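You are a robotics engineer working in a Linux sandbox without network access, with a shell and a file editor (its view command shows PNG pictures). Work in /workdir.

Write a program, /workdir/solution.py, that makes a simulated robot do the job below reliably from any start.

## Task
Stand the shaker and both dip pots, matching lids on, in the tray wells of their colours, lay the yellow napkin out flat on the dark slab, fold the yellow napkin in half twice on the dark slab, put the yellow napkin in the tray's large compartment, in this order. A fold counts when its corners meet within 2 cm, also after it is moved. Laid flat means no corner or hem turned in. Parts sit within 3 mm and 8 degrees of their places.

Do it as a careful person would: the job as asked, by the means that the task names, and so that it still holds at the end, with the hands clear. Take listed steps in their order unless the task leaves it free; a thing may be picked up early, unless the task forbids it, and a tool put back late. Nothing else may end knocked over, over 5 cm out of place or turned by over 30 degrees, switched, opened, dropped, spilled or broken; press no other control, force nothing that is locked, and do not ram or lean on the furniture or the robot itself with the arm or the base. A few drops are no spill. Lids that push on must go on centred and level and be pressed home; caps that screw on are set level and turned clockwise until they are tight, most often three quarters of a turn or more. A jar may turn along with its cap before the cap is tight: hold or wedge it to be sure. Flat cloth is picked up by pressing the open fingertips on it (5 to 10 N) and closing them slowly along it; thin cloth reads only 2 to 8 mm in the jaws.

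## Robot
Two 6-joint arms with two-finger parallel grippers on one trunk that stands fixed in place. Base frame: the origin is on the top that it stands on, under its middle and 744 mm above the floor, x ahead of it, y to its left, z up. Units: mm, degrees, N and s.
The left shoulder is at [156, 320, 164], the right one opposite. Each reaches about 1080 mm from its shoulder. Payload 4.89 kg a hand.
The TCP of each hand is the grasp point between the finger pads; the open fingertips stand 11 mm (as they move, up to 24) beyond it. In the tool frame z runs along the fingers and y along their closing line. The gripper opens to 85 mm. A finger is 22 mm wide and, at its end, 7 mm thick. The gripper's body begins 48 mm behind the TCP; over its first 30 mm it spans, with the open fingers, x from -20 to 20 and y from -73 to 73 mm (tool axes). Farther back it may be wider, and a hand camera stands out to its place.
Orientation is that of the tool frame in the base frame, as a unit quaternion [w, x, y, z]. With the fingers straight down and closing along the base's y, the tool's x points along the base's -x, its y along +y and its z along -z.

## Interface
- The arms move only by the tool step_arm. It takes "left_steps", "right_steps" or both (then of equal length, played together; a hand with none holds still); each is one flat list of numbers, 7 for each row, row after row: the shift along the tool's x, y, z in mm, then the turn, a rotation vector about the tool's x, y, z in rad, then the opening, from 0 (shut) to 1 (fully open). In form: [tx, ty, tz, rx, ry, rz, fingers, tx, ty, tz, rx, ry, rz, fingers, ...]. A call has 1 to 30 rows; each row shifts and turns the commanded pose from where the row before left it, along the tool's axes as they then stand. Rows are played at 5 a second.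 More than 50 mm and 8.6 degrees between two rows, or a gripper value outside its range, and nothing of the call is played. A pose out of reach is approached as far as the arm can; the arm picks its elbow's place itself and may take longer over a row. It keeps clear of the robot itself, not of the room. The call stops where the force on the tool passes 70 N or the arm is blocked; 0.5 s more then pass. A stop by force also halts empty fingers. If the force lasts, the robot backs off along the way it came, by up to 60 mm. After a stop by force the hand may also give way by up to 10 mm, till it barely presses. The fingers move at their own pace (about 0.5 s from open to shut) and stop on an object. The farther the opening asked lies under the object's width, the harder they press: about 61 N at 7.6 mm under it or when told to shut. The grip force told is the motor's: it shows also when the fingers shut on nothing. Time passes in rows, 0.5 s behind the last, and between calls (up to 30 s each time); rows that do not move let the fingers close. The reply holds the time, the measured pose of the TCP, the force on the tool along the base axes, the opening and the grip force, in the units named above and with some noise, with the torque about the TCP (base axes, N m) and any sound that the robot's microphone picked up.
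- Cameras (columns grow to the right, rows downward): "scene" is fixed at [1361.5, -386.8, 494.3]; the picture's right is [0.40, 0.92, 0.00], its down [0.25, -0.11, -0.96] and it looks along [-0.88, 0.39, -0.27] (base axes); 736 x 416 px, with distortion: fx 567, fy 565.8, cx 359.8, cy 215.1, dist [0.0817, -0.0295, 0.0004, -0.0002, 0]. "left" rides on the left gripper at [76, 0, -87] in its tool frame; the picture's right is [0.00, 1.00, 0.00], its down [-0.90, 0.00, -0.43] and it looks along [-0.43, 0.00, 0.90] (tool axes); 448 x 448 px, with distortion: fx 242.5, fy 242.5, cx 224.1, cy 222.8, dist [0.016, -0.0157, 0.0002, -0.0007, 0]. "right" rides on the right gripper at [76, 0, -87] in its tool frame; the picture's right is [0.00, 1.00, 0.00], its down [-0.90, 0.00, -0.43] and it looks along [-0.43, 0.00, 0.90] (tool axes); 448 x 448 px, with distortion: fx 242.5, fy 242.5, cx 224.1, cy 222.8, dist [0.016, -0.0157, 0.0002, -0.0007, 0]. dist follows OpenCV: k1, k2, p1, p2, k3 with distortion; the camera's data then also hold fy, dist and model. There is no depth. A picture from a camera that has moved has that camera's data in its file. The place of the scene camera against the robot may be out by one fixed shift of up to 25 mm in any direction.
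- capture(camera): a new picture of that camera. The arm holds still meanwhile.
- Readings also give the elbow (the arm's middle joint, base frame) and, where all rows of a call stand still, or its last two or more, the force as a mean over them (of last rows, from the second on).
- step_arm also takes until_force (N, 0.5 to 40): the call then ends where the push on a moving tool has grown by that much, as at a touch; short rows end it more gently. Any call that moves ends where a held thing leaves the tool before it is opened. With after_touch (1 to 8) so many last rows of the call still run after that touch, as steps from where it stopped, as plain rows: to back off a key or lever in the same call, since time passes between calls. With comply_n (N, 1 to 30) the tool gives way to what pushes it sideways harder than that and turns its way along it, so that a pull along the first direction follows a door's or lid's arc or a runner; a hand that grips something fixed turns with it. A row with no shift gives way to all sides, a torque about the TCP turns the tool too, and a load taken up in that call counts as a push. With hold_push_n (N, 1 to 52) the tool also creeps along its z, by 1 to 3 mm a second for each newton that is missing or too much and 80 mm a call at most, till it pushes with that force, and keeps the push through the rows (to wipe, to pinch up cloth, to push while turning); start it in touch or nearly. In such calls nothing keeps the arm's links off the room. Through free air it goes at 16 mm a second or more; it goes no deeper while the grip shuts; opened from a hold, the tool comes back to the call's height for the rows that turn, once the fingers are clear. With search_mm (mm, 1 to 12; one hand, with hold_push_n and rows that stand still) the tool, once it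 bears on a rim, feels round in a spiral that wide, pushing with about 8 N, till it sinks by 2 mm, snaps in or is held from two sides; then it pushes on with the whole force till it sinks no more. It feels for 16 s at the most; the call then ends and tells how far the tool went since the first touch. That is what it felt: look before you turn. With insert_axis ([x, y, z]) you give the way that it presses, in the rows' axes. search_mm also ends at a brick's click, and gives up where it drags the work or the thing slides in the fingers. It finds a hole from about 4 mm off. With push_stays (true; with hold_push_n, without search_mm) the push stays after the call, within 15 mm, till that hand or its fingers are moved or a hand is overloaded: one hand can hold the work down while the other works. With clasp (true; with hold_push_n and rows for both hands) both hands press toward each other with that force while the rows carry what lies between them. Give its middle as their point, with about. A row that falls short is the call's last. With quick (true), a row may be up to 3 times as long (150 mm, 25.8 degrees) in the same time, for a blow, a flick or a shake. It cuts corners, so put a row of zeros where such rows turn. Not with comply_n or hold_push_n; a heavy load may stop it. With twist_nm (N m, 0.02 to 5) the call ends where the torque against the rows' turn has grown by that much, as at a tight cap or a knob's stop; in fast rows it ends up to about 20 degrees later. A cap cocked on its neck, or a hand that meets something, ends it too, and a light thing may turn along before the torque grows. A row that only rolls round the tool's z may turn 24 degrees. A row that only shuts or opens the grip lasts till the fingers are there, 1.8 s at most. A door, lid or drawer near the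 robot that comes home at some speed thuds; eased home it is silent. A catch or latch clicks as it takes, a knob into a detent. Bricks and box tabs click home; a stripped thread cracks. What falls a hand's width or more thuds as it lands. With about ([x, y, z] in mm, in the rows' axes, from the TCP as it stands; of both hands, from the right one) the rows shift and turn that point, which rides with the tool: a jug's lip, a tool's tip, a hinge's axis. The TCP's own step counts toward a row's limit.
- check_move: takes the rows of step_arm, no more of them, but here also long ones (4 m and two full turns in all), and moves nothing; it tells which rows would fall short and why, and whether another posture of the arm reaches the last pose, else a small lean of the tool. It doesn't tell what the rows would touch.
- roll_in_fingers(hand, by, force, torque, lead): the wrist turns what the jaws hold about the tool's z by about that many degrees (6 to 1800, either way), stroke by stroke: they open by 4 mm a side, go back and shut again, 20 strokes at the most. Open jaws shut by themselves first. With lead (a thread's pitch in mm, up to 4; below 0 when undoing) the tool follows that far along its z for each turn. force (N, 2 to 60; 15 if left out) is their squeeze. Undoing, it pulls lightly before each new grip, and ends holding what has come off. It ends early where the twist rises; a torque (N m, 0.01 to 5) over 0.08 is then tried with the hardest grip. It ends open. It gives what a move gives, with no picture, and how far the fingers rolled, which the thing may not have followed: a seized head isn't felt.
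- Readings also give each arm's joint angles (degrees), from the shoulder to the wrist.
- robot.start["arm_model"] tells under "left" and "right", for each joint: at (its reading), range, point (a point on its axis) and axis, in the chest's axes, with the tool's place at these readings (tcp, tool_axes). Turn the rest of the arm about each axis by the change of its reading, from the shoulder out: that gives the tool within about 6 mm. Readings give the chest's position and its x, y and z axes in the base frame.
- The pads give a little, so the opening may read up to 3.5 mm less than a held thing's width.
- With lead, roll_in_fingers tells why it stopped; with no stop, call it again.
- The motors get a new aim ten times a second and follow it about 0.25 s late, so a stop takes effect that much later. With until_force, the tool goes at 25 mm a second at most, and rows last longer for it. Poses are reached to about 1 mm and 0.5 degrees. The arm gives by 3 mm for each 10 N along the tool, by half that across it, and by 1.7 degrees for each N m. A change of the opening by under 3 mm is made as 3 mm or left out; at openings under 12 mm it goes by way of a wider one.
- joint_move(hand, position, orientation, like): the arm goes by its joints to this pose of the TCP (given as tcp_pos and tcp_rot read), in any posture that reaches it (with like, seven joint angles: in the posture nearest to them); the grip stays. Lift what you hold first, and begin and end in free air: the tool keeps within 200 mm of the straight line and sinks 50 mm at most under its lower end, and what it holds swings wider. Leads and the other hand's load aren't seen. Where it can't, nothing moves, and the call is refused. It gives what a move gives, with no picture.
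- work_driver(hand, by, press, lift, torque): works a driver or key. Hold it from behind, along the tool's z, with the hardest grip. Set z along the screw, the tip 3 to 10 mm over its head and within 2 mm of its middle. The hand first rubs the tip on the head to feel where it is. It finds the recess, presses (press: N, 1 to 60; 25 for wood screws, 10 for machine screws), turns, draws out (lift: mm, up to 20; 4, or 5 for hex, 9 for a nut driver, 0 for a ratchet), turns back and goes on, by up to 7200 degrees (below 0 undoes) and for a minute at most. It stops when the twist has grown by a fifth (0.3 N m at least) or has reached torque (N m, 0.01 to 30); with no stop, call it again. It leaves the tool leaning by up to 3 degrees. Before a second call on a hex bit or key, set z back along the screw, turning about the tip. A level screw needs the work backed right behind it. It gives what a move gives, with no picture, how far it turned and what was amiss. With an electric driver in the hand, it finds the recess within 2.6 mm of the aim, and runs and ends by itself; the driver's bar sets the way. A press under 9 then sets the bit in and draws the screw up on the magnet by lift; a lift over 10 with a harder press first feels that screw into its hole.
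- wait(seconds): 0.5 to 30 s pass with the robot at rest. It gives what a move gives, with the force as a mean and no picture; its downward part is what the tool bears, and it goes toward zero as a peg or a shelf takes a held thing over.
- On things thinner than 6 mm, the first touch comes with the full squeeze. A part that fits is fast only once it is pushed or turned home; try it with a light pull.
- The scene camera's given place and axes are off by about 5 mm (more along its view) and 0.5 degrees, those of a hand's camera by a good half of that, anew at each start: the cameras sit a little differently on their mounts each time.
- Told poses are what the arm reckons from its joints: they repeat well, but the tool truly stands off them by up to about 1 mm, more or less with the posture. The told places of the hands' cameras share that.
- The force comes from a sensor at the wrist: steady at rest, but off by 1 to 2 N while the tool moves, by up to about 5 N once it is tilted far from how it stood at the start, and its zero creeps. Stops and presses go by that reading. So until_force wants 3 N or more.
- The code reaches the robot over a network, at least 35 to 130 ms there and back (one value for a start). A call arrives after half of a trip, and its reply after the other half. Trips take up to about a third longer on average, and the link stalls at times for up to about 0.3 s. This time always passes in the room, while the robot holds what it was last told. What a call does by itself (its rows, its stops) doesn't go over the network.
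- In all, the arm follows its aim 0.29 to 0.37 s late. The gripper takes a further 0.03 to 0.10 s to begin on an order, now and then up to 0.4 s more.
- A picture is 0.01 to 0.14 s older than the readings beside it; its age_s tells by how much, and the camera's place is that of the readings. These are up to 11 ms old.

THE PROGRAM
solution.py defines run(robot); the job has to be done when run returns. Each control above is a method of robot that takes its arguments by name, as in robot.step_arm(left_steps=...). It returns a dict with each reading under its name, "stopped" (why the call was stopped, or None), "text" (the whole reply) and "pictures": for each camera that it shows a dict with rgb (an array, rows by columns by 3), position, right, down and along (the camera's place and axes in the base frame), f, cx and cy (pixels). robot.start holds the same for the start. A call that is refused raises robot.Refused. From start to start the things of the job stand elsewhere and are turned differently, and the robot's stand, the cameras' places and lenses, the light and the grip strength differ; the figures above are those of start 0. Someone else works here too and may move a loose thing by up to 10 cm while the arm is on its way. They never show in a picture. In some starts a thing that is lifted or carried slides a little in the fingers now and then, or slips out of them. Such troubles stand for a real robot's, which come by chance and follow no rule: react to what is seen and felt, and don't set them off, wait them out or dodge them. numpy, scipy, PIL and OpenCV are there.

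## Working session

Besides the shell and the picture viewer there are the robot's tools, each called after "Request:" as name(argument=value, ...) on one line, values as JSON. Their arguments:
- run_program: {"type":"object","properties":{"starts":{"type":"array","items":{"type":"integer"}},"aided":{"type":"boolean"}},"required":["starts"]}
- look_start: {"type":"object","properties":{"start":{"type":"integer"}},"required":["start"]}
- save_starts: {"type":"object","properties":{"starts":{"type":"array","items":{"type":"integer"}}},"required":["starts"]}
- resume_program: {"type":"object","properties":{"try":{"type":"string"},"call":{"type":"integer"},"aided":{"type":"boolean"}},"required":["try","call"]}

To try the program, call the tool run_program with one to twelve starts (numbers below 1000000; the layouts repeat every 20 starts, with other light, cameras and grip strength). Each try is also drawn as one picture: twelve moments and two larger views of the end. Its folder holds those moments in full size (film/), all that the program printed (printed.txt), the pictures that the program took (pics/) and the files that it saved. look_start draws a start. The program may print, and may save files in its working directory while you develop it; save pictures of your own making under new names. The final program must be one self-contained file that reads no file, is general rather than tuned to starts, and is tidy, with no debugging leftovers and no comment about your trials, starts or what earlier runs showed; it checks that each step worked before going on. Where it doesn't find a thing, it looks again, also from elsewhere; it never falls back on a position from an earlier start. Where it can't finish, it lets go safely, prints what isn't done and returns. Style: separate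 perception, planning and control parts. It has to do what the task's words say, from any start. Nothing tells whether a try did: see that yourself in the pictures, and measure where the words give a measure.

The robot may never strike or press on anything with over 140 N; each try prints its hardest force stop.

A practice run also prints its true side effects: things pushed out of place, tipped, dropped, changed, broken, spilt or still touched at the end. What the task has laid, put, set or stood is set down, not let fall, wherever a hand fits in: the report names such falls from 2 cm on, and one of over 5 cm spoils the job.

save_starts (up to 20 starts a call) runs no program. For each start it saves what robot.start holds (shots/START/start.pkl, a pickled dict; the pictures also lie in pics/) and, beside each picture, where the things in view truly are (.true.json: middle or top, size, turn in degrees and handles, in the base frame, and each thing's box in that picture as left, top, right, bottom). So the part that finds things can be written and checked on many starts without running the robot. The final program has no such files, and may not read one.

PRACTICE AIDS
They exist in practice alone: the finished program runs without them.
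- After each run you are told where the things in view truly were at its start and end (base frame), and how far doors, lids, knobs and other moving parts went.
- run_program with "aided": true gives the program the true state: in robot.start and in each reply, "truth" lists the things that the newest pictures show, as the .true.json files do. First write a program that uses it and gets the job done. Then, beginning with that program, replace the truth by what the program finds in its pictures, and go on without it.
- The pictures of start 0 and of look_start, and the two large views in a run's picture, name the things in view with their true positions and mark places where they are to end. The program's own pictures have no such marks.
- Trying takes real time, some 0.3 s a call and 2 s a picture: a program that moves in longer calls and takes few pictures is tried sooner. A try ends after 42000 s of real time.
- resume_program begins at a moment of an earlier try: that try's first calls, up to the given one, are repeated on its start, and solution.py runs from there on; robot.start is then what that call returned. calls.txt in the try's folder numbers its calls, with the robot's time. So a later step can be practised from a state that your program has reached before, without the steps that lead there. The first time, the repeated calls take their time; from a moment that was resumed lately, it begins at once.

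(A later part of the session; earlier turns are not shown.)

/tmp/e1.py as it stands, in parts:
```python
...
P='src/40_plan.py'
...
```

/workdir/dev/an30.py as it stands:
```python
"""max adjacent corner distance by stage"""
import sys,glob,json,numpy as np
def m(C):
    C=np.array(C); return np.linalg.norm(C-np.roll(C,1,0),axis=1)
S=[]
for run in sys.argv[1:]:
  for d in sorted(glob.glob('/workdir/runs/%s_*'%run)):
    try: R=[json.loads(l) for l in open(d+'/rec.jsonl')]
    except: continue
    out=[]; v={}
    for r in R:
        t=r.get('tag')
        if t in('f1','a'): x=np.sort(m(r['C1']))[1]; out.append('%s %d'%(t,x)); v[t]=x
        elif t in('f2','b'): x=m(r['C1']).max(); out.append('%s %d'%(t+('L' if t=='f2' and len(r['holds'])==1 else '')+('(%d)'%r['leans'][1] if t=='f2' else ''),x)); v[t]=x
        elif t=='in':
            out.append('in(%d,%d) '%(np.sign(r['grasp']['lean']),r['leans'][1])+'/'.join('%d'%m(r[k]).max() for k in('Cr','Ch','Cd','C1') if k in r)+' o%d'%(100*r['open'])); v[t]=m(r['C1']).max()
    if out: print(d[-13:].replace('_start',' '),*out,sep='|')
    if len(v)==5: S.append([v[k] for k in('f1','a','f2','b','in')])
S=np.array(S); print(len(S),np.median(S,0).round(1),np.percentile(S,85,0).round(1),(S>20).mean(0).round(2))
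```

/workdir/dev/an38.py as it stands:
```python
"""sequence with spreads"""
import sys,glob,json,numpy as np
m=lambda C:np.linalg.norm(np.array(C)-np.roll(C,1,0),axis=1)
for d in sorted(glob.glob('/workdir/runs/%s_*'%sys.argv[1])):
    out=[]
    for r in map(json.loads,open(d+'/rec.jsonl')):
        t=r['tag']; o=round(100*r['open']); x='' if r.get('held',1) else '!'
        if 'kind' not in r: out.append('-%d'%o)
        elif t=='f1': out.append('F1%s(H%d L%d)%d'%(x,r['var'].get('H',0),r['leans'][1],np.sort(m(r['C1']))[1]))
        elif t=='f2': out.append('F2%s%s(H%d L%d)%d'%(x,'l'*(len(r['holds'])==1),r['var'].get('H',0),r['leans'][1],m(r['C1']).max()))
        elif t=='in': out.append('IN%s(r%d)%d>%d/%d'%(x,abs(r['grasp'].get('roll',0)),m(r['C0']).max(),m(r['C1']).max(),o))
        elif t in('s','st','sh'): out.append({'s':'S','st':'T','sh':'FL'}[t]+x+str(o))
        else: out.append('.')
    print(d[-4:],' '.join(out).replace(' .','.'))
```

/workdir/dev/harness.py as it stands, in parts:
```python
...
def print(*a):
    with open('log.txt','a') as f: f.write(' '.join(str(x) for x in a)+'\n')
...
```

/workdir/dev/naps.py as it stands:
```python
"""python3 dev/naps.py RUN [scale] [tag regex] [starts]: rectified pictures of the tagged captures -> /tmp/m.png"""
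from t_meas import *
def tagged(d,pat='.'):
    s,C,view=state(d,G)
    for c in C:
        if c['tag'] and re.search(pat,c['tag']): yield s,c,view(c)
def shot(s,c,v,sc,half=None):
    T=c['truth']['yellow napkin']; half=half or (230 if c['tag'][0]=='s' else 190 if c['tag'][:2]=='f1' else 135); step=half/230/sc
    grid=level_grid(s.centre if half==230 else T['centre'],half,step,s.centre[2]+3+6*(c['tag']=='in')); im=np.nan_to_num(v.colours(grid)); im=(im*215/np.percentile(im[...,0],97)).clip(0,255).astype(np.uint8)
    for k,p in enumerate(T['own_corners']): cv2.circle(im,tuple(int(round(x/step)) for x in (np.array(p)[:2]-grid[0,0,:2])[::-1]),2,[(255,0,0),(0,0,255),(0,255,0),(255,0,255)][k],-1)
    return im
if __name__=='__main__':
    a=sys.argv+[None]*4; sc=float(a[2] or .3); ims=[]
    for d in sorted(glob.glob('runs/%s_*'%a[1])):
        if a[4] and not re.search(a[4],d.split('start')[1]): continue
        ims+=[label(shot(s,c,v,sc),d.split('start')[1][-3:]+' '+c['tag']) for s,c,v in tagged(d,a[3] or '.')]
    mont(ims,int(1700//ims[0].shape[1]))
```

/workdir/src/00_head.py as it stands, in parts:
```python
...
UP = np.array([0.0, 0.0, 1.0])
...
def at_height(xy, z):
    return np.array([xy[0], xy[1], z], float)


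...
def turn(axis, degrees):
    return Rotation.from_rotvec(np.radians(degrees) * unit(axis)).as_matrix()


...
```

Request:
run_program(starts=[6000,6025,6056,6075,6092,6110,6131,6159,6167,6189,6214,6222], aided=true)

```text
start 6000: the program ran to its end; ended at 1284 s after 569 calls; force stops 0; side effects: none; picture: runs/047_start6000/film.png
truly, at the start (base frame, mm): bamboo tasting tray middle [371.0, 497.0, 5.0], turned -59.0 degrees; salsa pot middle [-82.0, -144.0, 16.0], turned 50.0 degrees; salsa pot lid middle [80.0, -99.0, 8.0], turned -134.0 degrees; guacamole pot middle [105.0, -299.0, 16.0], turned -128.0 degrees; guacamole pot lid middle [194.0, -242.0, 8.0], turned -53.0 degrees; pepper shaker middle [-87.0, 60.0, 24.0], turned -142.0 degrees; yellow napkin middle [242.0, 128.0, 1.0], its own corners [[304.0, 209.0, -3.0], [441.0, 174.0, -4.0], [328.0, 133.0, -2.0], [105.0, 13.0, -3.0]], 43% lying open; dark slab top [222.0, 125.0, -4.0], turned -122.0 degrees; tray's large compartment top [335.0, 476.0, 1.0], turned -59.0 degrees
truly, at the end (base frame, mm): bamboo tasting tray middle [371.0, 497.0, 5.0], turned -59.0 degrees; salsa pot middle [428.0, 618.0, 21.0], turned 30.0 degrees; salsa pot lid middle [427.0, 619.0, 47.0], turned -144.0 degrees; guacamole pot middle [503.0, 491.0, 21.0], turned 81.0 degrees; guacamole pot lid middle [503.0, 490.0, 47.0], turned 87.0 degrees; pepper shaker middle [466.0, 555.0, 30.0], turned -152.0 degrees; yellow napkin middle [328.0, 465.0, 4.0], its own corners [[301.0, 360.0, 2.0], [305.0, 373.0, 13.0], [306.0, 366.0, 4.0], [302.0, 357.0, 3.0]], 26% lying open; dark slab top [222.0, 125.0, -4.0], turned -122.0 degrees; tray's large compartment top [334.0, 476.0, 1.0],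 turned -59.0 degrees

start 6025: the program ran to its end; ended at 771 s after 355 calls; force stops 0; side effects: none; picture: runs/047_start6025/film.png
truly, at the start (base frame, mm): bamboo tasting tray middle [463.0, 421.0, 4.0], turned 165.0 degrees; salsa pot middle [7.0, -131.0, 16.0], turned -96.0 degrees; salsa pot lid middle [219.0, -428.0, 8.0], turned 159.0 degrees; guacamole pot middle [333.0, -335.0, 16.0], turned -44.0 degrees; guacamole pot lid middle [149.0, -209.0, 8.0], turned 102.0 degrees; pepper shaker middle [407.0, -252.0, 25.0], turned 47.0 degrees; yellow napkin middle [297.0, 36.0, -1.0], its own corners [[315.0, 137.0, -5.0], [452.0, 169.0, -6.0], [372.0, 81.0, -4.0], [227.0, -129.0, -5.0]], 43% lying open; dark slab top [318.0, 6.0, -6.0], turned -100.0 degrees; tray's large compartment top [475.0, 466.0, 0.0], turned 165.0 degrees
truly, at the end (base frame, mm): bamboo tasting tray middle [463.0, 421.0, 4.0], turned 165.0 degrees; salsa pot middle [509.0, 283.0, 22.0], turned 164.0 degrees; salsa pot lid middle [509.0, 284.0, 50.0], turned 79.0 degrees; guacamole pot middle [354.0, 323.0, 22.0], turned -114.0 degrees; guacamole pot lid middle [354.0, 323.0, 50.0], turned -108.0 degrees; pepper shaker middle [432.0, 303.0, 31.0], turned 16.0 degrees; yellow napkin middle [465.0, 469.0, 3.0], its own corners [[383.0, 406.0, 0.0], [380.0, 406.0, 8.0], [383.0, 409.0, 11.0], [379.0, 415.0, 11.0]], 26% lying open; dark slab top [318.0, 6.0, -6.0], turned -100.0 degrees; tray's large compartment top [475.0, 465.0, 0.0], turned 165.0 degrees

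start 6056: the program ran to its end; ended at 1460 s after 712 calls; force stops 0; side effects: none; picture: runs/047_start6056/film.png
truly, at the start (base frame, mm): bamboo tasting tray middle [216.0, 193.0, 7.0], turned -89.0 degrees; salsa pot middle [224.0, -494.0, 19.0], turned 10.0 degrees; salsa pot lid middle [-4.0, -259.0, 11.0], turned 55.0 degrees; guacamole pot middle [274.0, -637.0, 19.0], turned -171.0 degrees; guacamole pot lid middle [379.0, -445.0, 11.0], turned -37.0 degrees; pepper shaker middle [208.0, -389.0, 28.0], turned -48.0 degrees; yellow napkin middle [255.0, -134.0, 2.0], its own corners [[266.0, -33.0, -2.0], [401.0, 8.0, -3.0], [326.0, -85.0, -1.0], [198.0, -305.0, -2.0]], 43% lying open; dark slab top [261.0, -138.0, -3.0], turned -93.0 degrees; tray's large compartment top [169.0, 193.0, 3.0], turned -89.0 degrees; wooden rolling pin middle [-54.0, -961.0, 177.0], turned -85.0 degrees
truly, at the end (base frame, mm): bamboo tasting tray middle [214.0, 196.0, 7.0], turned -89.0 degrees; salsa pot middle [336.0, 278.0, 25.0], turned -69.0 degrees; salsa pot lid middle [336.0, 276.0, 54.0], turned -175.0 degrees; guacamole pot middle [338.0, 116.0, 25.0], turned -171.0 degrees; guacamole pot lid middle [337.0, 115.0, 54.0], turned -17.0 degrees; pepper shaker middle [336.0, 199.0, 34.0], turned -109.0 degrees; yellow napkin middle [420.0, -192.0, -3.0], its own corners [[452.0, -22.0, 5.0], [424.0, -338.0, 0.0], [291.0, -357.0, -3.0], [295.0, -37.0, 10.0]], 71% lying open; dark slab top [261.0, -138.0, -3.0], turned -93.0 degrees; tray's large compartment top [167.0, 195.0, 3.0], turned -89.0 degrees

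start 6075: the program ran to its end; ended at 797 s after 372 calls; force stops 0; side effects: none; picture: runs/047_start6075/film.png
truly, at the start (base frame, mm): bamboo tasting tray middle [295.0, 412.0, 1.0], turned -156.0 degrees; salsa pot middle [394.0, -447.0, 12.0], turned 70.0 degrees; salsa pot lid middle [495.0, -461.0, 4.0], turned 96.0 degrees; guacamole pot middle [476.0, -316.0, 12.0], turned -3.0 degrees; guacamole pot lid middle [375.0, -297.0, 4.0], turned 92.0 degrees; pepper shaker middle [245.0, -348.0, 21.0], turned 85.0 degrees; yellow napkin middle [327.0, -14.0, -4.0], its own corners [[315.0, 87.0, -9.0], [439.0, 156.0, -9.0], [386.0, 49.0, -7.0], [308.0, -193.0, -8.0]], 44% lying open; dark slab top [302.0, -7.0, -10.0], turned -84.0 degrees; tray's large compartment top [277.0, 454.0, -4.0], turned -156.0 degrees
truly, at the end (base frame, mm): bamboo tasting tray middle [295.0, 412.0, 1.0], turned -156.0 degrees; salsa pot middle [418.0, 335.0, 18.0], turned -30.0 degrees; salsa pot lid middle [418.0, 334.0, 46.0], turned 136.0 degrees; guacamole pot middle [271.0, 269.0, 18.0], turned -83.0 degrees; guacamole pot lid middle [271.0, 269.0, 46.0], turned 22.0 degrees; pepper shaker middle [346.0, 302.0, 27.0], turned -15.0 degrees; yellow napkin middle [287.0, 463.0, 1.0], its own corners [[310.0, 573.0, -3.0], [306.0, 568.0, 6.0], [306.0, 561.0, 8.0], [311.0, 558.0, 12.0]], 26% lying open; dark slab top [302.0, -7.0, -10.0], turned -84.0 degrees; tray's large compartment top [277.0, 454.0, -4.0], turned -156.0 degrees

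start 6092: the program ran to its end; ended at 795 s after 366 calls; force stops 0; side effects: none; picture: runs/047_start6092/film.png
truly, at the start (base frame, mm): bamboo tasting tray middle [336.0, 546.0, 2.0], turned -148.0 degrees; salsa pot middle [465.0, -173.0, 13.0], turned 68.0 degrees; salsa pot lid middle [124.0, -119.0, 6.0], turned 42.0 degrees; guacamole pot middle [268.0, -163.0, 13.0], turned -88.0 degrees; guacamole pot lid middle [370.0, -119.0, 6.0], turned 81.0 degrees; pepper shaker middle [114.0, -239.0, 22.0], turned 132.0 degrees; yellow napkin middle [297.0, 162.0, -2.0], its own corners [[301.0, 264.0, -6.0], [434.0, 312.0, -7.0], [365.0, 216.0, -5.0], [252.0, -12.0, -6.0]], 44% lying open; dark slab top [312.0, 144.0, -8.0], turned -92.0 degrees; tray's large compartment top [312.0, 583.0, -2.0], turned -148.0 degrees
truly, at the end (base frame, mm): bamboo tasting tray middle [336.0, 546.0, 2.0], turned -148.0 degrees; salsa pot middle [461.0, 490.0, 19.0], turned 38.0 degrees; salsa pot lid middle [462.0, 489.0, 46.0], turned 53.0 degrees; guacamole pot middle [334.0, 409.0, 19.0], turned -157.0 degrees; guacamole pot lid middle [333.0, 409.0, 46.0], turned 71.0 degrees; pepper shaker middle [397.0, 448.0, 28.0], turned 112.0 degrees; yellow napkin middle [305.0, 591.0, 1.0], its own corners [[325.0, 697.0, -1.0], [330.0, 694.0, 4.0], [331.0, 688.0, 6.0], [335.0, 689.0, 7.0]], 26% lying open; dark slab top [312.0, 144.0, -8.0], turned -92.0 degrees; tray's large compartment top [312.0, 583.0, -2.0], turned -148.0 degrees

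start 6110: the program ran to its end; ended at 807 s after 369 calls; force stops 0; side effects: none; picture: runs/047_start6110/film.png
truly, at the start (base frame, mm): bamboo tasting tray middle [306.0, 363.0, 6.0], turned -110.0 degrees; salsa pot middle [396.0, -259.0, 17.0], turned 119.0 degrees; salsa pot lid middle [184.0, -294.0, 10.0], turned 80.0 degrees; guacamole pot middle [274.0, -501.0, 17.0], turned -17.0 degrees; guacamole pot lid middle [94.0, -301.0, 10.0], turned 21.0 degrees; pepper shaker middle [197.0, -217.0, 25.0], turned -144.0 degrees; yellow napkin middle [241.0, 12.0, 2.0], its own corners [[254.0, 113.0, -2.0], [391.0, 150.0, -3.0], [313.0, 59.0, 0.0], [179.0, -157.0, -2.0]], 43% lying open; dark slab top [268.0, 3.0, -3.0], turned -99.0 degrees; tray's large compartment top [266.0, 377.0, 3.0], turned -110.0 degrees
truly, at the end (base frame, mm): bamboo tasting tray middle [306.0, 363.0, 6.0], turned -110.0 degrees; salsa pot middle [435.0, 393.0, 23.0], turned 89.0 degrees; salsa pot lid middle [435.0, 393.0, 49.0], turned -149.0 degrees; guacamole pot middle [385.0, 255.0, 23.0], turned -76.0 degrees; guacamole pot lid middle [385.0, 254.0, 49.0], turned -140.0 degrees; pepper shaker middle [410.0, 324.0, 31.0], turned -174.0 degrees; yellow napkin middle [254.0, 379.0, 6.0], its own corners [[153.0, 338.0, 6.0], [152.0, 331.0, 3.0], [169.0, 320.0, 10.0], [158.0, 327.0, 11.0]], 27% lying open; dark slab top [268.0, 3.0, -3.0], turned -99.0 degrees; tray's large compartment top [266.0, 377.0, 3.0], turned -110.0 degrees

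start 6131: the program ran to its end; ended at 818 s after 410 calls; force stops 0; side effects: none; picture: runs/047_start6131/film.png
truly, at the start (base frame, mm): bamboo tasting tray middle [334.0, 465.0, 5.0], turned 174.0 degrees; salsa pot middle [438.0, -195.0, 16.0], turned 172.0 degrees; salsa pot lid middle [189.0, -321.0, 9.0], turned 140.0 degrees; guacamole pot middle [287.0, -283.0, 16.0], turned 73.0 degrees; guacamole pot lid middle [249.0, -433.0, 9.0], turned 157.0 degrees; pepper shaker middle [76.0, -198.0, 25.0], turned 138.0 degrees; yellow napkin middle [251.0, 64.0, 1.0], its own corners [[278.0, 162.0, -3.0], [419.0, 180.0, -4.0], [329.0, 101.0, -2.0], [168.0, -95.0, -3.0]], 43% lying open; dark slab top [282.0, 66.0, -5.0], turned -95.0 degrees; tray's large compartment top [339.0, 507.0, 1.0], turned 174.0 degrees
truly, at the end (base frame, mm): bamboo tasting tray middle [334.0, 465.0, 5.0], turned 174.0 degrees; salsa pot middle [396.0, 343.0, 22.0], turned -33.0 degrees; salsa pot lid middle [396.0, 343.0, 48.0], turned 90.0 degrees; guacamole pot middle [247.0, 360.0, 22.0], turned 71.0 degrees; guacamole pot lid middle [246.0, 360.0, 48.0], turned 97.0 degrees; pepper shaker middle [322.0, 353.0, 30.0], turned -82.0 degrees; yellow napkin middle [352.0, 503.0, 4.0], its own corners [[412.0, 412.0, 5.0], [413.0, 415.0, 4.0], [408.0, 414.0, 2.0], [410.0, 417.0, 6.0]], 26% lying open; dark slab top [282.0, 66.0, -5.0], turned -95.0 degrees; tray's large compartment top [339.0, 508.0, 1.0], turned 174.0 degrees

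start 6159: the program ran to its end; ended at 970 s after 456 calls; force stops 0; side effects: none; picture: runs/047_start6159/film.png
truly, at the start (base frame, mm): bamboo tasting tray middle [315.0, 385.0, 0.0], turned 7.0 degrees; salsa pot middle [20.0, -229.0, 10.0], turned -87.0 degrees; salsa pot lid middle [188.0, -298.0, 3.0], turned -177.0 degrees; guacamole pot middle [429.0, -447.0, 10.0], turned -31.0 degrees; guacamole pot lid middle [265.0, -375.0, 3.0], turned 15.0 degrees; pepper shaker middle [335.0, -255.0, 19.0], turned 108.0 degrees; yellow napkin middle [292.0, 9.0, -4.0], its own corners [[291.0, 112.0, -8.0], [421.0, 166.0, -9.0], [357.0, 67.0, -7.0], [250.0, -173.0, -8.0]], 43% lying open; dark slab top [306.0, -3.0, -10.0], turned -96.0 degrees; tray's large compartment top [321.0, 343.0, -4.0], turned 7.0 degrees
truly, at the end (base frame, mm): bamboo tasting tray middle [316.0, 384.0, 0.0], turned 7.0 degrees; salsa pot middle [229.0, 485.0, 16.0], turned 119.0 degrees; salsa pot lid middle [229.0, 484.0, 42.0], turned 61.0 degrees; guacamole pot middle [374.0, 505.0, 16.0], turned 179.0 degrees; guacamole pot lid middle [374.0, 506.0, 42.0], turned -94.0 degrees; pepper shaker middle [301.0, 494.0, 25.0], turned 28.0 degrees; yellow napkin middle [323.0, 337.0, 1.0], its own corners [[392.0, 422.0, -3.0], [383.0, 419.0, 5.0], [388.0, 422.0, -2.0], [393.0, 420.0, -2.0]], 24% lying open; dark slab top [306.0, -3.0, -10.0], turned -96.0 degrees; tray's large compartment top [322.0, 342.0, -4.0], turned 7.0 degrees

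start 6167: the program ran to its end; ended at 887 s after 425 calls; force stops 0; side effects: none; picture: runs/047_start6167/film.png
truly, at the start (base frame, mm): bamboo tasting tray middle [310.0, 314.0, 2.0], turned 177.0 degrees; salsa pot middle [309.0, -326.0, 13.0], turned 110.0 degrees; salsa pot lid middle [560.0, -299.0, 5.0], turned -119.0 degrees; guacamole pot middle [473.0, -299.0, 13.0], turned 88.0 degrees; guacamole pot lid middle [182.0, -310.0, 5.0], turned -81.0 degrees; pepper shaker middle [450.0, -438.0, 21.0], turned -66.0 degrees; yellow napkin middle [313.0, -41.0, -2.0], its own corners [[306.0, 61.0, -7.0], [433.0, 124.0, -7.0], [375.0, 20.0, -5.0], [283.0, -219.0, -6.0]], 44% lying open; dark slab top [324.0, -70.0, -8.0], turned -88.0 degrees; tray's large compartment top [313.0, 358.0, -2.0], turned 177.0 degrees
truly, at the end (base frame, mm): bamboo tasting tray middle [310.0, 315.0, 2.0], turned 177.0 degrees; salsa pot middle [378.0, 196.0, 18.0], turned 80.0 degrees; salsa pot lid middle [378.0, 196.0, 45.0], turned -119.0 degrees; guacamole pot middle [228.0, 205.0, 18.0], turned -12.0 degrees; guacamole pot lid middle [227.0, 205.0, 45.0], turned -161.0 degrees; pepper shaker middle [304.0, 201.0, 27.0], turned -145.0 degrees; yellow napkin middle [296.0, 370.0, 4.0], its own corners [[235.0, 277.0, -2.0], [246.0, 286.0, 6.0], [238.0, 282.0, 0.0], [235.0, 283.0, 0.0]], 21% lying open; dark slab top [324.0, -70.0, -8.0], turned -88.0 degrees; tray's large compartment top [313.0, 358.0, -2.0], turned 177.0 degrees

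start 6189: the program ran to its end; ended at 828 s after 393 calls; force stops 0; side effects: none; picture: runs/047_start6189/film.png
truly, at the start (base frame, mm): bamboo tasting tray middle [323.0, 432.0, 1.0], turned -102.0 degrees; salsa pot middle [409.0, -265.0, 12.0], turned -143.0 degrees; salsa pot lid middle [322.0, -407.0, 4.0], turned 134.0 degrees; guacamole pot middle [431.0, -389.0, 12.0], turned 157.0 degrees; guacamole pot lid middle [156.0, -314.0, 4.0], turned 41.0 degrees; pepper shaker middle [313.0, -288.0, 21.0], turned 127.0 degrees; yellow napkin middle [323.0, 13.0, -4.0], its own corners [[328.0, 116.0, -9.0], [461.0, 163.0, -9.0], [391.0, 68.0, -7.0], [277.0, -161.0, -8.0]], 43% lying open; dark slab top [313.0, 25.0, -10.0], turned -96.0 degrees; tray's large compartment top [278.0, 441.0, -3.0], turned -102.0 degrees
truly, at the end (base frame, mm): bamboo tasting tray middle [324.0, 431.0, 1.0], turned -102.0 degrees; salsa pot middle [457.0, 485.0, 18.0], turned 137.0 degrees; salsa pot lid middle [457.0, 485.0, 46.0], turned -66.0 degrees; guacamole pot middle [425.0, 330.0, 18.0], turned -54.0 degrees; guacamole pot lid middle [424.0, 331.0, 46.0], turned -69.0 degrees; pepper shaker middle [441.0, 406.0, 27.0], turned -92.0 degrees; yellow napkin middle [281.0, 428.0, 0.0], its own corners [[347.0, 347.0, -3.0], [347.0, 344.0, 1.0], [346.0, 343.0, 2.0], [341.0, 343.0, 5.0]], 26% lying open; dark slab top [313.0, 25.0, -10.0], turned -96.0 degrees; tray's large compartment top [279.0, 440.0, -3.0], turned -102.0 degrees

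start 6214: the program ran to its end; ended at 1069 s after 532 calls; force stops 0; side effects: none; picture: runs/047_start6214/film.png
truly, at the start (base frame, mm): bamboo tasting tray middle [340.0, 462.0, 9.0], turned -35.0 degrees; salsa pot middle [297.0, -421.0, 19.0], turned -149.0 degrees; salsa pot lid middle [479.0, -225.0, 12.0], turned 147.0 degrees; guacamole pot middle [411.0, -441.0, 19.0], turned 160.0 degrees; guacamole pot lid middle [418.0, -335.0, 12.0], turned -110.0 degrees; pepper shaker middle [95.0, -279.0, 27.0], turned -41.0 degrees; yellow napkin middle [295.0, 32.0, 5.0], its own corners [[286.0, 133.0, 1.0], [412.0, 200.0, 0.0], [356.0, 94.0, 2.0], [270.0, -146.0, 1.0]], 44% lying open; dark slab top [331.0, 31.0, -1.0], turned -96.0 degrees; tray's large compartment top [316.0, 428.0, 5.0], turned -35.0 degrees
truly, at the end (base frame, mm): bamboo tasting tray middle [336.0, 449.0, 9.0], turned -35.0 degrees; salsa pot middle [340.0, 580.0, 25.0], turned 68.0 degrees; salsa pot lid middle [339.0, 581.0, 50.0], turned 44.0 degrees; guacamole pot middle [457.0, 498.0, 25.0], turned 59.0 degrees; guacamole pot lid middle [456.0, 499.0, 50.0], turned 146.0 degrees; pepper shaker middle [398.0, 539.0, 33.0], turned 159.0 degrees; yellow napkin middle [317.0, 429.0, 8.0], its own corners [[284.0, 532.0, 6.0], [287.0, 531.0, 10.0], [289.0, 526.0, 11.0], [295.0, 528.0, 12.0]], 26% lying open; dark slab top [331.0, 31.0, -1.0], turned -96.0 degrees; tray's large compartment top [312.0, 415.0, 5.0], turned -35.0 degrees

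start 6222: the program ran to its end; ended at 868 s after 413 calls; force stops 0; side effects: none; picture: runs/047_start6222/film.png
truly, at the start (base frame, mm): bamboo tasting tray middle [295.0, 448.0, 7.0], turned 180.0 degrees; salsa pot middle [378.0, -238.0, 18.0], turned -100.0 degrees; salsa pot lid middle [160.0, -249.0, 11.0], turned -72.0 degrees; guacamole pot middle [115.0, -133.0, 18.0], turned -111.0 degrees; guacamole pot lid middle [216.0, -370.0, 11.0], turned 45.0 degrees; pepper shaker middle [18.0, -190.0, 26.0], turned 72.0 degrees; yellow napkin middle [248.0, 85.0, 4.0], its own corners [[270.0, 184.0, -1.0], [409.0, 209.0, -1.0], [324.0, 126.0, 1.0], [172.0, -79.0, -1.0]], 43% lying open; dark slab top [269.0, 64.0, -2.0], turned -101.0 degrees; tray's large compartment top [296.0, 490.0, 4.0], turned 180.0 degrees
truly, at the end (base frame, mm): bamboo tasting tray middle [295.0, 448.0, 7.0], turned 180.0 degrees; salsa pot middle [365.0, 336.0, 23.0], turned -130.0 degrees; salsa pot lid middle [366.0, 335.0, 49.0], turned 58.0 degrees; guacamole pot middle [220.0, 339.0, 23.0], turned -161.0 degrees; guacamole pot lid middle [219.0, 339.0, 49.0], turned -35.0 degrees; pepper shaker middle [294.0, 338.0, 32.0], turned -79.0 degrees; yellow napkin middle [305.0, 489.0, 6.0], its own corners [[382.0, 411.0, 5.0], [379.0, 413.0, 6.0], [375.0, 414.0, 12.0], [385.0, 410.0, 4.0]], 26% lying open; dark slab top [269.0, 64.0, -2.0], turned -101.0 degrees; tray's large compartment top [295.0, 490.0, 4.0], turned 180.0 degrees
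```

```bash
cd /workdir && python3 dev/an30.py 047; python3 dev/an38.py 047; for d in runs/047_*; do echo $d $(grep -ihE "trouble|left |Error" $d/printed.txt | cut -c1-150 | head -5); done; cat dev/naps2.py; cat dev/wp.py
```

```text
047 6000|f1 20|a 24|f2L(10) 17|b 20|in(1,20) 15/11/11/17 o26
047 6025|f1 11|a 11|f2(10) 13|b 17|in(1,0) 20/16/15/14 o26
047 6056|f1 54|a 53|f2(-10) 74|b 74|in(1,20) 63/208/181/204 o26
047 6075|f1 8|a 7|f2(0) 11|b 11|in(1,0) 12/13/13/21 o26
047 6092|f1 11|a 11|f2(10) 13|b 15|in(1,20) 15/17/17/15 o26
047 6110|f1 10|a 10|f2(0) 12|b 17|in(1,20) 12/15/15/21 o27
047 6131|f1 9|a 9|f2(-10) 6|b 8|in(1,20) 13/14/13/5 o26
047 6159|f1 10|a 14|f2(25) 10|b 10|in(1,20) 12/10/13/12 o24
047 6167|f1 11|a 16|f2(25) 11|b 17|in(1,20) 4/7/6/16 o21
047 6189|f1 10|a 11|f2(40) 8|b 12|in(1,20) 14/11/12/10 o26
047 6214|f1 10|a 9|f2(25) 9|b 11|in(1,0) 14/15/15/13 o26|b 13
047 6222|f1 10|a 16|f2(25) 7|b 10|in(1,20) 5/8/8/13 o26
12 [10.8 11.5 11.2 14.2 14.9] [14.7 19.3 14.9 18.7 21.3] [0.17 0.17 0.08 0.17 0.25]
6000 -43 S67. FL95. FL98. F1(H0 L-10)20. F2l(H0 L10)17. IN(r30)20>17/26
6025 -43 S67. FL97. F1(H0 L0)11. F2(H0 L10)13. IN(r20)17>14/26
6056 -43 S67. FL97. F1(H0 L0)54. F2(H0 L-10)74. IN(r20)74>204/26 T40 T30 S36 S56. FL71. FL72. FL71.
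6075 -44 S68. FL94. F1(H0 L25)8. F2(H0 L0)11. IN(r30)11>21/26
6092 -44 S68. FL97. F1(H0 L25)11. F2(H0 L10)13. IN(r30)15>15/26
6110 -43 S68. FL95. F1(H0 L25)10. F2(H0 L0)12. IN(r30)17>21/27
6131 -43 S68. FL98. F1(H0 L25)9. F2(H0 L-10)6. IN(r20)8>5/26
6159 -43 S61. FL95. FL99. F1(H0 L25)10. F2(H0 L25)10. IN(r20)10>12/24
6167 -44 S68. FL95. FL98. F1(H0 L40)11. F2(H0 L25)11. IN(r0)17>16/21
6189 -43 S69. FL95. F1(H0 L25)10. F2(H0 L40)8. IN(r30)12>10/26
6214 -44 S67. FL97. F1(H0 L10)10. F2(H0 L25)9. IN(r30)11>13/26.
6222 -43 S66. FL95. FL99. F1(H0 L10)10. F2(H0 L25)7. IN(r30)10>13/26
runs/047_start6000
runs/047_start6025
runs/047_start6056
runs/047_start6075
runs/047_start6092
runs/047_start6110
runs/047_start6131
runs/047_start6159
runs/047_start6167
runs/047_start6189
runs/047_start6214
runs/047_start6222
"""python3 dev/naps2.py RUN scale tagregex a:b [startregex]"""
import itertools
from naps import *
a=sys.argv+[None]; sc=float(a[2]); ims=[]; lo,hi=map(int,a[4].split(':'))
for d in sorted(glob.glob('runs/%s_*'%a[1])):
    if a[5] and not re.search(a[5],d.split('start')[1]): continue
    ims+=[label(shot(s,c,v,sc),d.split('start')[1][-3:]+' '+c['tag']+' %d'%(100*c['truth']['yellow napkin']['lies_open'])) for s,c,v in itertools.islice(tagged(d,a[3]),lo,hi)]
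mont(ims,int(1700//ims[0].shape[1]))
"""python3 dev/wp.py RUN tagregex startregex cols [size]: raw wrist pictures"""
import sys,glob,re,pickle,cv2,numpy as np
a=sys.argv; ims=[]; sz=int(a[5]) if len(a)>5 else 300
for d in sorted(glob.glob('runs/%s_*'%a[1])):
    if not re.search(a[3],d.split('start')[1]): continue
    for l in open(d+'/log.txt'):
        w=l.split()
        if w and w[0]=='tag' and re.search(a[2],w[2]):
            im=cv2.resize(np.asarray(pickle.load(open(d+'/cap%03d.pk'%int(w[1]),'rb'))['pic']['rgb'])[...,::-1],(sz,sz),interpolation=cv2.INTER_AREA)
            ims.append(cv2.putText(im,d[-3:]+' '+' '.join(w[2:]),(2,13),0,.45,(255,255,0)))
n=int(a[4]); ims+=[ims[0]*0]*(-len(ims)%n); cv2.imwrite('/tmp/m.png',np.vstack([np.hstack(ims[i:i+n]) for i in range(0,len(ims),n)]))
```

```bash
cd /workdir && python3 dev/naps2.py 047 0.75 '^(sh|sm|f1|a|f2|b|in|st|s|sl)$' 3:23 6056; python3 - <<'E'
import json,numpy as np
np.set_printoptions(linewidth=200,suppress=True,precision=0)
for r in map(json.loads,open('/workdir/runs/047_start6056/rec.jsonl')):
    if r['tag']=='f1':
        for k in ('grasp','lay','leans','holds','pinches','W','Fd','Pr','Pd','box','side','brink'): print(k,r[k])
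        for k in ('C0','Cr','Cd','C1'): print(k,np.array(r[k]).ravel())
E
```

```text
grasp {'middle': [493.3, -170.8, -4.1], 'yaw': 176.6830952492607, 'half': 137.35912609821867, 'opening': 85.0, 'hang': 142.73083517021172, 'ahead': 0, 'lean': -55, 'roll': 0}
lay {'end': [208.4, -153.4, -4.1], 'yaw': -184.59043529728473, 'centre': [271.1, -155.4, -4.1], 'cost': 0}
leans [-10, 0]
holds {'right': [1, -90, 30], 'left': [-1, 90, 0]}
pinches [[['r', 0, 1.1, 92.8], ['l', 0, 1.4, 92.8]]]
W [[['r', 85.0, 85.3, 0.1], ['l', 85.0, 85.0, 0.0]], [['r', 9.0, 9.7, 0.0], ['l', 9.0, 8.6, 0.0]], [['r', 0.0, 1.1, 92.8], ['l', 0.0, 1.4, 92.7]], [['r', 30.0, 30.2, 0.5], ['l', 30.0, 30.2, 0.0]], [['r', 14.0, 14.0, 0.4], ['l', 14.0, 14.0, 0.2]], [['r', 30.0, 30.2, 0.1], ['l', 30.0, 29.9, 0.0]]]
Fd [[0.0, -0.8, 2.4], [0.7, 0.0, -0.6]]
Pr [[483.7, -315.8, 12.5], [501.3, -34.0, 9.5]]
Pd [[201.6, -298.2, 14.5], [224.7, -16.9, 10.2]]
box [[264.8, -155.1], -5.106483459472646, 160.51358032226562, 329.7879638671875]
side 323.1686641987422
brink 233.72874994331463
C0 [ 502. -327.  -16.  526.  -15.  -15.  204.   10.   -3.  183. -315.   -3.]
Cr [ 498. -327.   23.  520.  -17.   22.  204.   10.   -3.  183. -315.   -3.]
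Cd [ 201. -308.   33.  226.    1.   32.  203.    8.   -3.  180. -316.   -3.]
C1 [ 228. -316.   -1.  252.    1.   19.  203.    8.   -3.  180. -316.   -3.]
```

View /tmp/m.png

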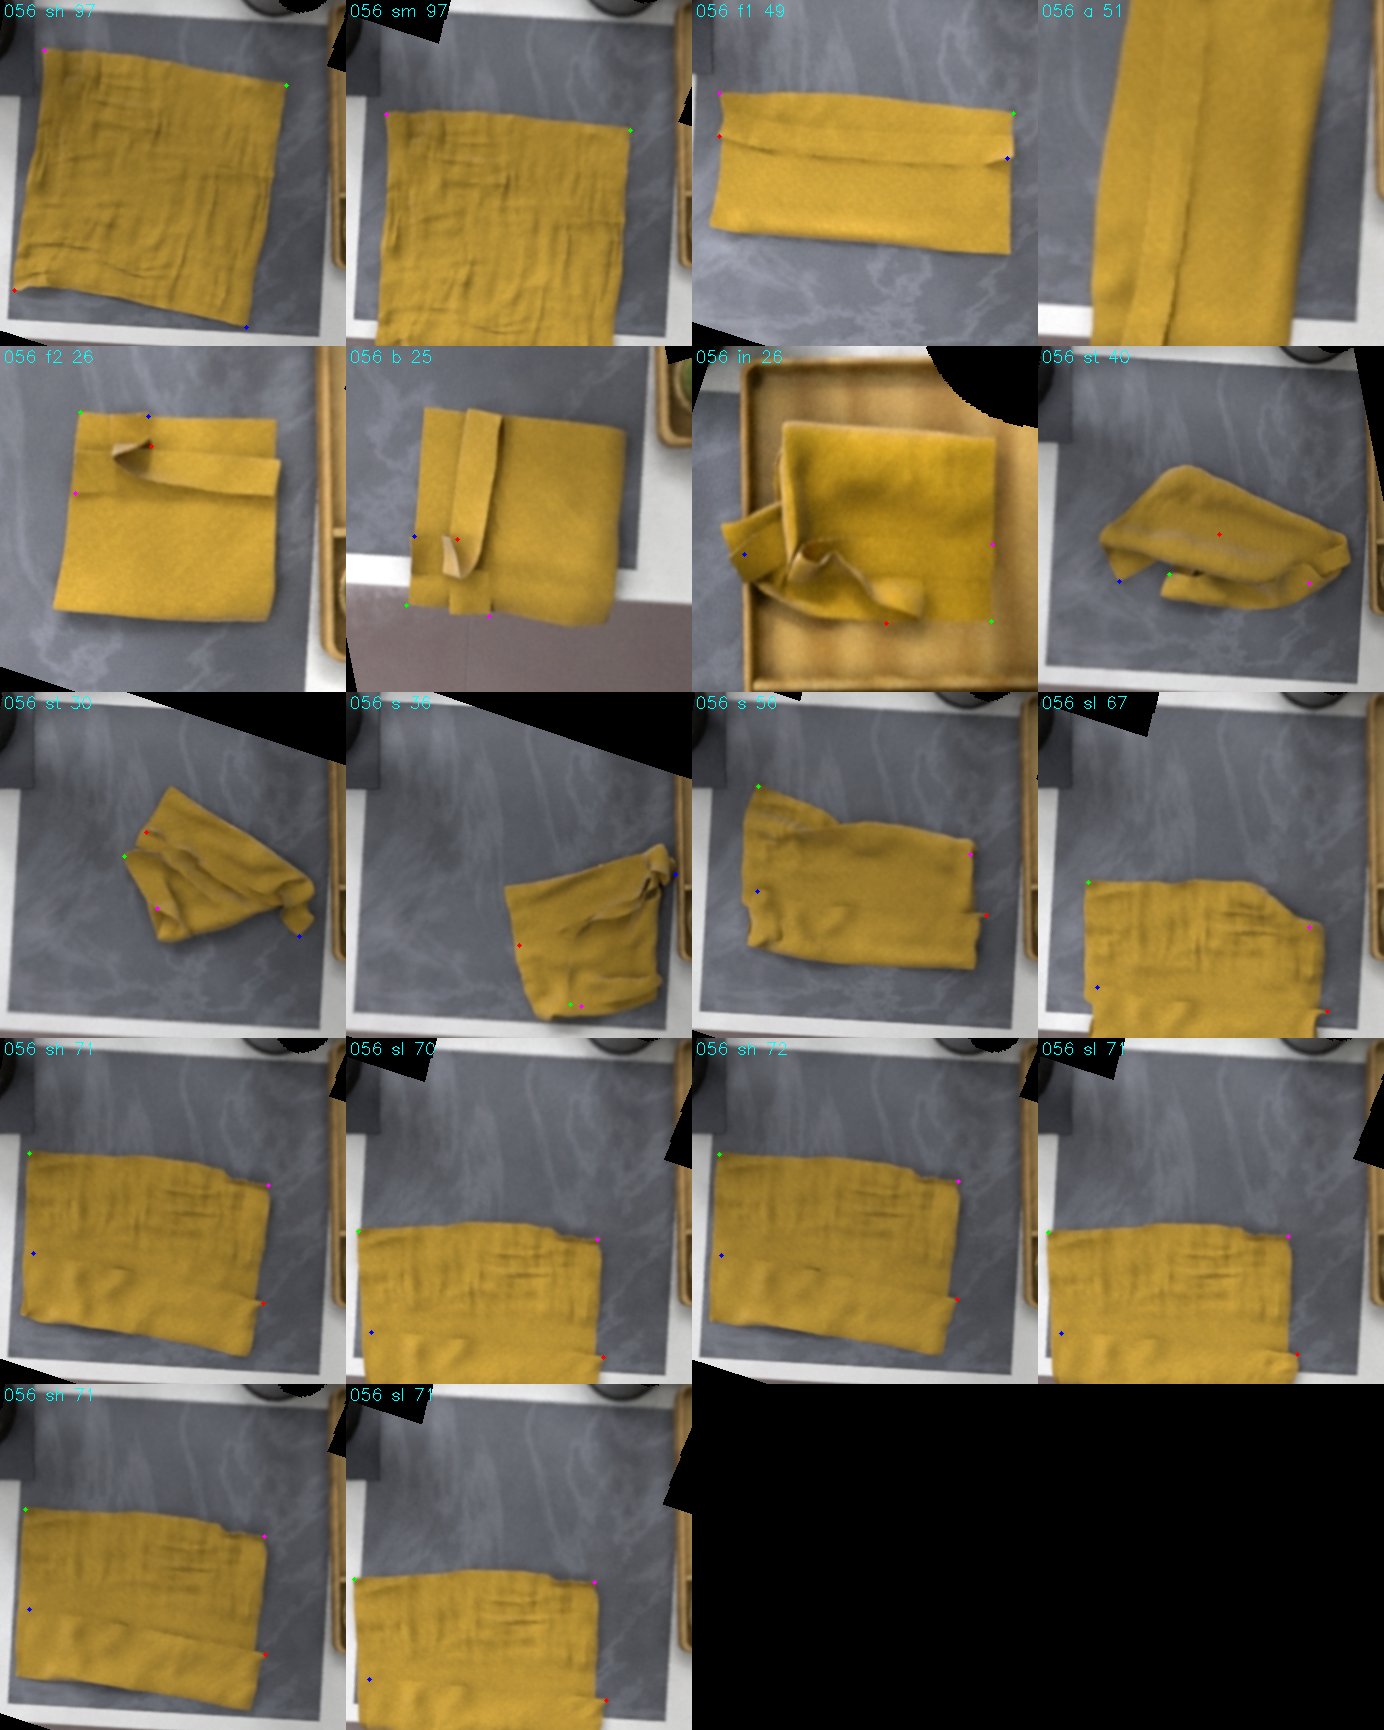

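```bash
cd /workdir && cat > dev/an41.py <<'E'
"""fold 1 by end lean; stow release by layer"""
import sys,glob,json,collections
exec(''.join(open(f).read() for f in sorted(glob.glob('/workdir/src/*.py'))))
np.set_printoptions(linewidth=220,suppress=True,precision=0)
D=collections.defaultdict(list); mode=sys.argv[1]
for run in sys.argv[2:]:
  for d in sorted(glob.glob('/workdir/runs/%s_*'%run)):
    try: R=[json.loads(l) for l in open(d+'/rec.jsonl')]
    except: continue
    for r in R:
        if 'Cd' not in r or r['tag']!=mode: continue
        C0,Cd,C1=(np.array(r[k]) for k in('C0','Cd','C1'))
        if mode=='f1':
            m=np.linalg.norm(C1-C0,axis=1)>150
            if m.sum()!=2 or 'H' in r['var']: continue
            M=turn(UP,r['lay']['yaw']); e=[(c-C1[~m][np.linalg.norm(C1[~m]-c,axis=1).argmin()])@M for c in C1[m]]
            D[r['leans'][1],str(r['var'].get('f1',''))].append('%d,%d'%(e[0][0],e[1][0]))
        else:
            g=r['grasp']; M=turn(UP,r['lay']['yaw']+g.get('roll',0)); P=np.array(r['Pd'][0]); z=r['lay']['end'][2]; P0=at_height(P[:2],z)
            s=np.sign((C1.mean(0)-np.array(r['lay']['centre']))@M[:,1]); M=M*[1,s,1]
            o=np.argsort(C1[:,2]); sp=lambda C:np.linalg.norm(C-np.roll(C,1,0),axis=1).max()
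            print(d[-4:],'F%d L%d r%d'%(np.sign(g['lean']),r['leans'][1],abs(g.get('roll',0))),r['var'].get('stow',''),'z%d F%.0f %d>%d'%(P[2]-z,r['Fd'][0][2],sp(Cd),sp(C1)),' d',*['%d,%d,%d'%tuple(v) for v in (Cd[o]-P0)@M],' 1',*['%d,%d,%d'%tuple(v) for v in (C1[o]-P0)@M])
for k in sorted(D): print(k,*D[k])
E
python3 dev/an41.py f1 039 040 041 042 043 044 047; python3 dev/an41.py in 047 046; python3 dev/naps2.py 047 1.1 '^in$' 0:1
```

```text
(-10, '') -11,5 2,3 0,14 1,6 16,4
(0, '') 2,-3 7,-5 6,-5 2,4 5,-2 -47,-49
(10, '') -5,0 1,-11 2,3 9,4 1,2 13,9 6,0 -4,-5 2,1 -2,-7 -2,0
(25, '') -1,-7 -3,-6 4,-1 7,3 -6,-7 6,0 4,-7 -6,1 11,-10 4,-3 1,1 0,-1 0,-7 4,-1 -7,-3 0,0 4,1 0,3 7,4 9,1 7,0 6,2 2,1 4,-2 5,0 -7,-1 3,6 4,-2 2,-2 -1,-3 -3,-8 5,-1 -8,4 3,3 8,0 4,-2
(40, '') 0,2 -3,-1 6,-5 11,1 -13,5 4,-3 2,-2 -1,5 9,-5 0,3 7,1 0,-3 3,-6 -8,5 0,-1 -5,6 -3,0 8,5 -2,-24 -2,3 0,4 8,-1
6000 F1 L20 r30  z18 F4 11>17  d -4,30,41 -5,25,48 -3,19,44 -8,20,38  1 25,43,0 28,44,1 23,36,2 16,33,11
6025 F1 L0 r20  z13 F4 15>14  d -4,30,35 -6,31,40 -8,25,43 -6,19,46  1 23,45,0 26,46,8 23,42,11 29,38,11
6056 F1 L20 r20  z14 F1 181>204  d -3,33,32 -67,40,2 7,-21,17 -177,-14,41  1 14,40,0 -67,40,2 16,-19,4 -177,-14,41
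6075 F1 L0 r30  z17 F-0 13>21  d -3,19,46 -7,19,45 -9,13,43 -6,6,46  1 29,44,0 23,41,8 20,35,10 24,30,14
6092 F1 L20 r30  z19 F3 17>15  d -1,16,40 2,12,43 4,7,42 7,2,44  1 25,32,0 27,27,5 25,21,7 29,20,8
6110 F1 L20 r30  z23 F2 15>21  d 7,15,48 0,19,47 10,0,52 6,9,54  1 35,33,-1 28,35,2 39,13,6 37,26,7
6131 F1 L20 r20  z14 F3 13>5  d 6,32,33 3,29,40 0,30,45 0,26,43  1 20,43,0 25,42,2 25,45,3 22,40,4
6159 F1 L20 r20  z16 F0 13>12  d 0,33,33 -5,28,41 -7,31,37 -7,23,37  1 18,39,1 18,35,2 16,39,2 16,29,9
6167 F1 L20 r0  z17 F1 6>16  d 6,21,32 4,19,32 4,22,28 3,15,30  1 34,16,0 29,13,2 28,16,2 25,5,8
6189 F1 L20 r30  z16 F1 12>10  d 0,30,45 0,30,50 0,29,52 1,21,53  1 22,46,1 24,47,5 26,46,6 27,41,9
6214 F1 L0 r30  z17 F1 15>13  d -13,25,48 -13,20,50 -11,17,48 -8,11,53  1 26,51,1 26,47,5 23,44,6 29,39,7
6222 F1 L20 r30  z15 F2 8>13  d -6,30,42 -10,25,44 -10,23,44 -8,22,44  1 22,46,0 21,43,1 19,40,2 18,36,8
5040 F1 L20 r0 [30, 0] z14 F0 245>262  d -207,-74,-1 12,31,22 4,25,27 -91,54,0  1 -207,-74,-2 34,27,-2 21,25,-1 -92,54,0
5118 F1 L20 r40 [30, 40] z20 F3 12>10  d 4,18,50 4,18,54 1,14,51 7,7,55  1 28,42,0 29,42,3 24,38,4 29,33,5
5118 F1 L20 r0 [30, 0] z15 F1 13>11  d 17,24,28 7,29,33 4,24,29 6,19,35  1 34,26,0 33,25,4 25,24,4 27,19,6
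5118 F1 L20 r20 [30, 20] z19 F2 24>29  d 6,29,46 0,14,29 3,19,45 2,18,44  1 36,38,0 19,21,1 28,29,14 21,26,22
5118 F1 L20 r40 [30, 40] z21 F2 24>35  d 13,20,49 -1,8,34 3,9,49 2,8,48  1 26,50,0 12,26,2 21,31,15 17,24,22
5131 F1 L20 r0 [30, 0] z13 F1 10>12  d 7,22,31 7,26,26 5,32,28 5,25,30  1 29,24,1 27,26,1 19,32,2 20,24,7
5131 F1 L20 r20 [30, 20] z17 F1 10>13  d 4,19,42 5,17,44 0,25,39 1,17,39  1 29,32,1 32,29,2 20,35,2 21,26,7
5324 F1 L20 r20 [30, 20] z18 F-0 13>16  d 7,13,47 4,15,42 0,25,47 2,16,46  1 32,29,1 28,28,1 26,38,4 23,28,17
5324 F1 L20 r40 [30, 40] z19 F-0 8>15  d 9,6,51 5,10,47 4,13,53 6,6,48  1 34,29,1 30,30,1 29,36,4 25,26,15
5324 F1 L20 r0 [30, 0] z15 F2 10>7  d 11,26,28 8,30,29 6,24,35 7,24,38  1 29,28,5 28,30,7 28,25,7 27,24,11
5324 F1 L20 r20 [30, 20] z18 F0 6>11  d 5,23,41 2,24,42 1,19,42 1,18,43  1 25,35,5 25,34,6 24,29,7 23,27,13
5368 F1 L20 r20 [30, 20] z17 F-0 251>261  d -216,-73,0 2,34,14 12,31,2 -7,27,25  1 -216,-73,0 7,34,0 23,29,0 7,31,19
5368 F1 L20 r40 [30, 40] z21 F0 18>19  d 3,2,30 13,17,33 -3,15,41 -4,13,38  1 13,12,2 15,43,6 16,29,12 9,28,13
5368 F1 L20 r0 [30, 0] z14 F1 23>21  d 9,31,32 4,0,27 6,22,33 3,17,27  1 34,26,4 23,-1,4 28,18,9 21,13,10
5410 F1 L20 r0 [30, 0] z16 F9 9>9  d 4,23,26 4,25,24 5,28,31 6,23,35  1 22,27,0 20,27,1 24,28,5 26,22,7
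5410 F1 L20 r20 [30, 20] z18 F1 10>12  d 7,24,40 0,23,41 1,23,46 2,17,46  1 24,41,1 24,37,2 24,38,7 26,31,9
5410 F1 L20 r40 [30, 40] z20 F2 14>14  d 2,11,41 2,17,53 9,5,51 0,15,50  1 24,34,0 27,43,4 29,28,5 21,39,9
5410 F1 L20 r0 [30, 0] z14 F3 14>12  d 6,20,28 7,29,33 7,14,36 5,26,28  1 27,21,0 30,29,6 28,13,6 26,25,9
5542 F1 L20 r40 [30, 40] z21 F1 11>22  d 3,19,53 0,17,49 3,15,58 7,8,54  1 24,49,1 18,41,8 26,43,11 28,30,12
5542 F1 L20 r0 [30, 0] z14 F0 18>24  d 12,31,33 6,27,29 7,26,38 7,14,39  1 31,33,2 23,27,13 29,27,16 29,14,17
5635 F1 L20 r0 [30, 0] z14 F-0 29>24  d 5,29,12 6,27,29 6,28,32 8,14,38  1 12,29,0 25,27,6 27,27,7 29,15,10
5635 F1 L20 r20 [30, 20] z18 F2 26>21  d 1,28,31 3,20,44 3,19,47 7,7,46  1 20,34,0 32,29,5 32,30,6 31,18,8
5635 F1 L20 r40 [30, 40] z20 F0 12>12  d 1,13,46 4,11,48 0,16,51 8,7,55  1 21,40,4 24,36,5 20,41,6 30,34,8
5635 F1 L20 r0 [30, 0] z13 F-0 14>12  d 5,29,17 3,27,22 1,33,21 4,24,31  1 14,31,2 15,29,2 14,32,3 22,24,6
5635 F1 L20 r20 [30, 20] z17 F-1 10>10  d 2,23,41 -2,24,33 0,25,43 -1,21,45  1 28,34,0 18,31,0 25,35,1 26,32,3
5635 F1 L20 r40 [30, 40] z20 F-1 8>11  d 0,19,48 -5,19,41 -3,18,49 -1,14,50  1 24,44,0 14,39,0 18,42,1 21,37,2
5656 F1 L20 r20 [30, 20] z17 F2 9>6  d 5,22,40 4,21,46 3,21,47 5,17,48  1 29,31,1 33,32,6 30,32,7 29,30,7
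5656 F1 L20 r40 [30, 40] z20 F2 12>8  d 8,19,45 6,15,53 2,15,53 0,10,51  1 28,39,1 31,38,5 26,38,6 23,34,6
5656 F1 L20 r0 [30, 0] z14 F2 10>16  d 9,25,27 8,27,26 5,29,31 6,21,37  1 29,26,1 29,28,3 29,26,10 28,17,15
5656 F1 L20 r20 [30, 20] z17 F1 13>19  d 10,22,40 3,24,44 2,20,44 5,10,45  1 30,33,1 31,33,3 28,29,9 28,21,16
5738 F1 L20 r20 [30, 20] z19 F1 137>162  d 0,29,41 -8,30,25 3,15,44 -134,22,16  1 26,38,0 10,34,1 29,21,8 -134,22,16
5738 F1 L20 r40 [30, 40] z21 F-1 226>249  d -181,-112,0 2,11,47 13,-1,48 -6,24,39  1 -182,-113,0 19,32,0 28,19,10 1,42,11
5738 F1 L20 r0 [30, 0] z17 F7 15>27  d 8,32,24 5,33,30 5,28,36 -1,23,31  1 17,29,7 18,32,9 20,28,12 3,26,30
5853 F1 L20 r20 [30, 20] z19 F3 9>11  d 1,22,38 1,21,38 1,22,44 2,13,43  1 25,32,1 25,29,2 25,32,5 28,22,6
5853 F1 L20 r40 [30, 40] z20 F-0 12>15  d 7,17,51 6,12,53 8,5,50 4,13,55  1 31,40,1 32,35,2 31,25,6 30,36,6
```

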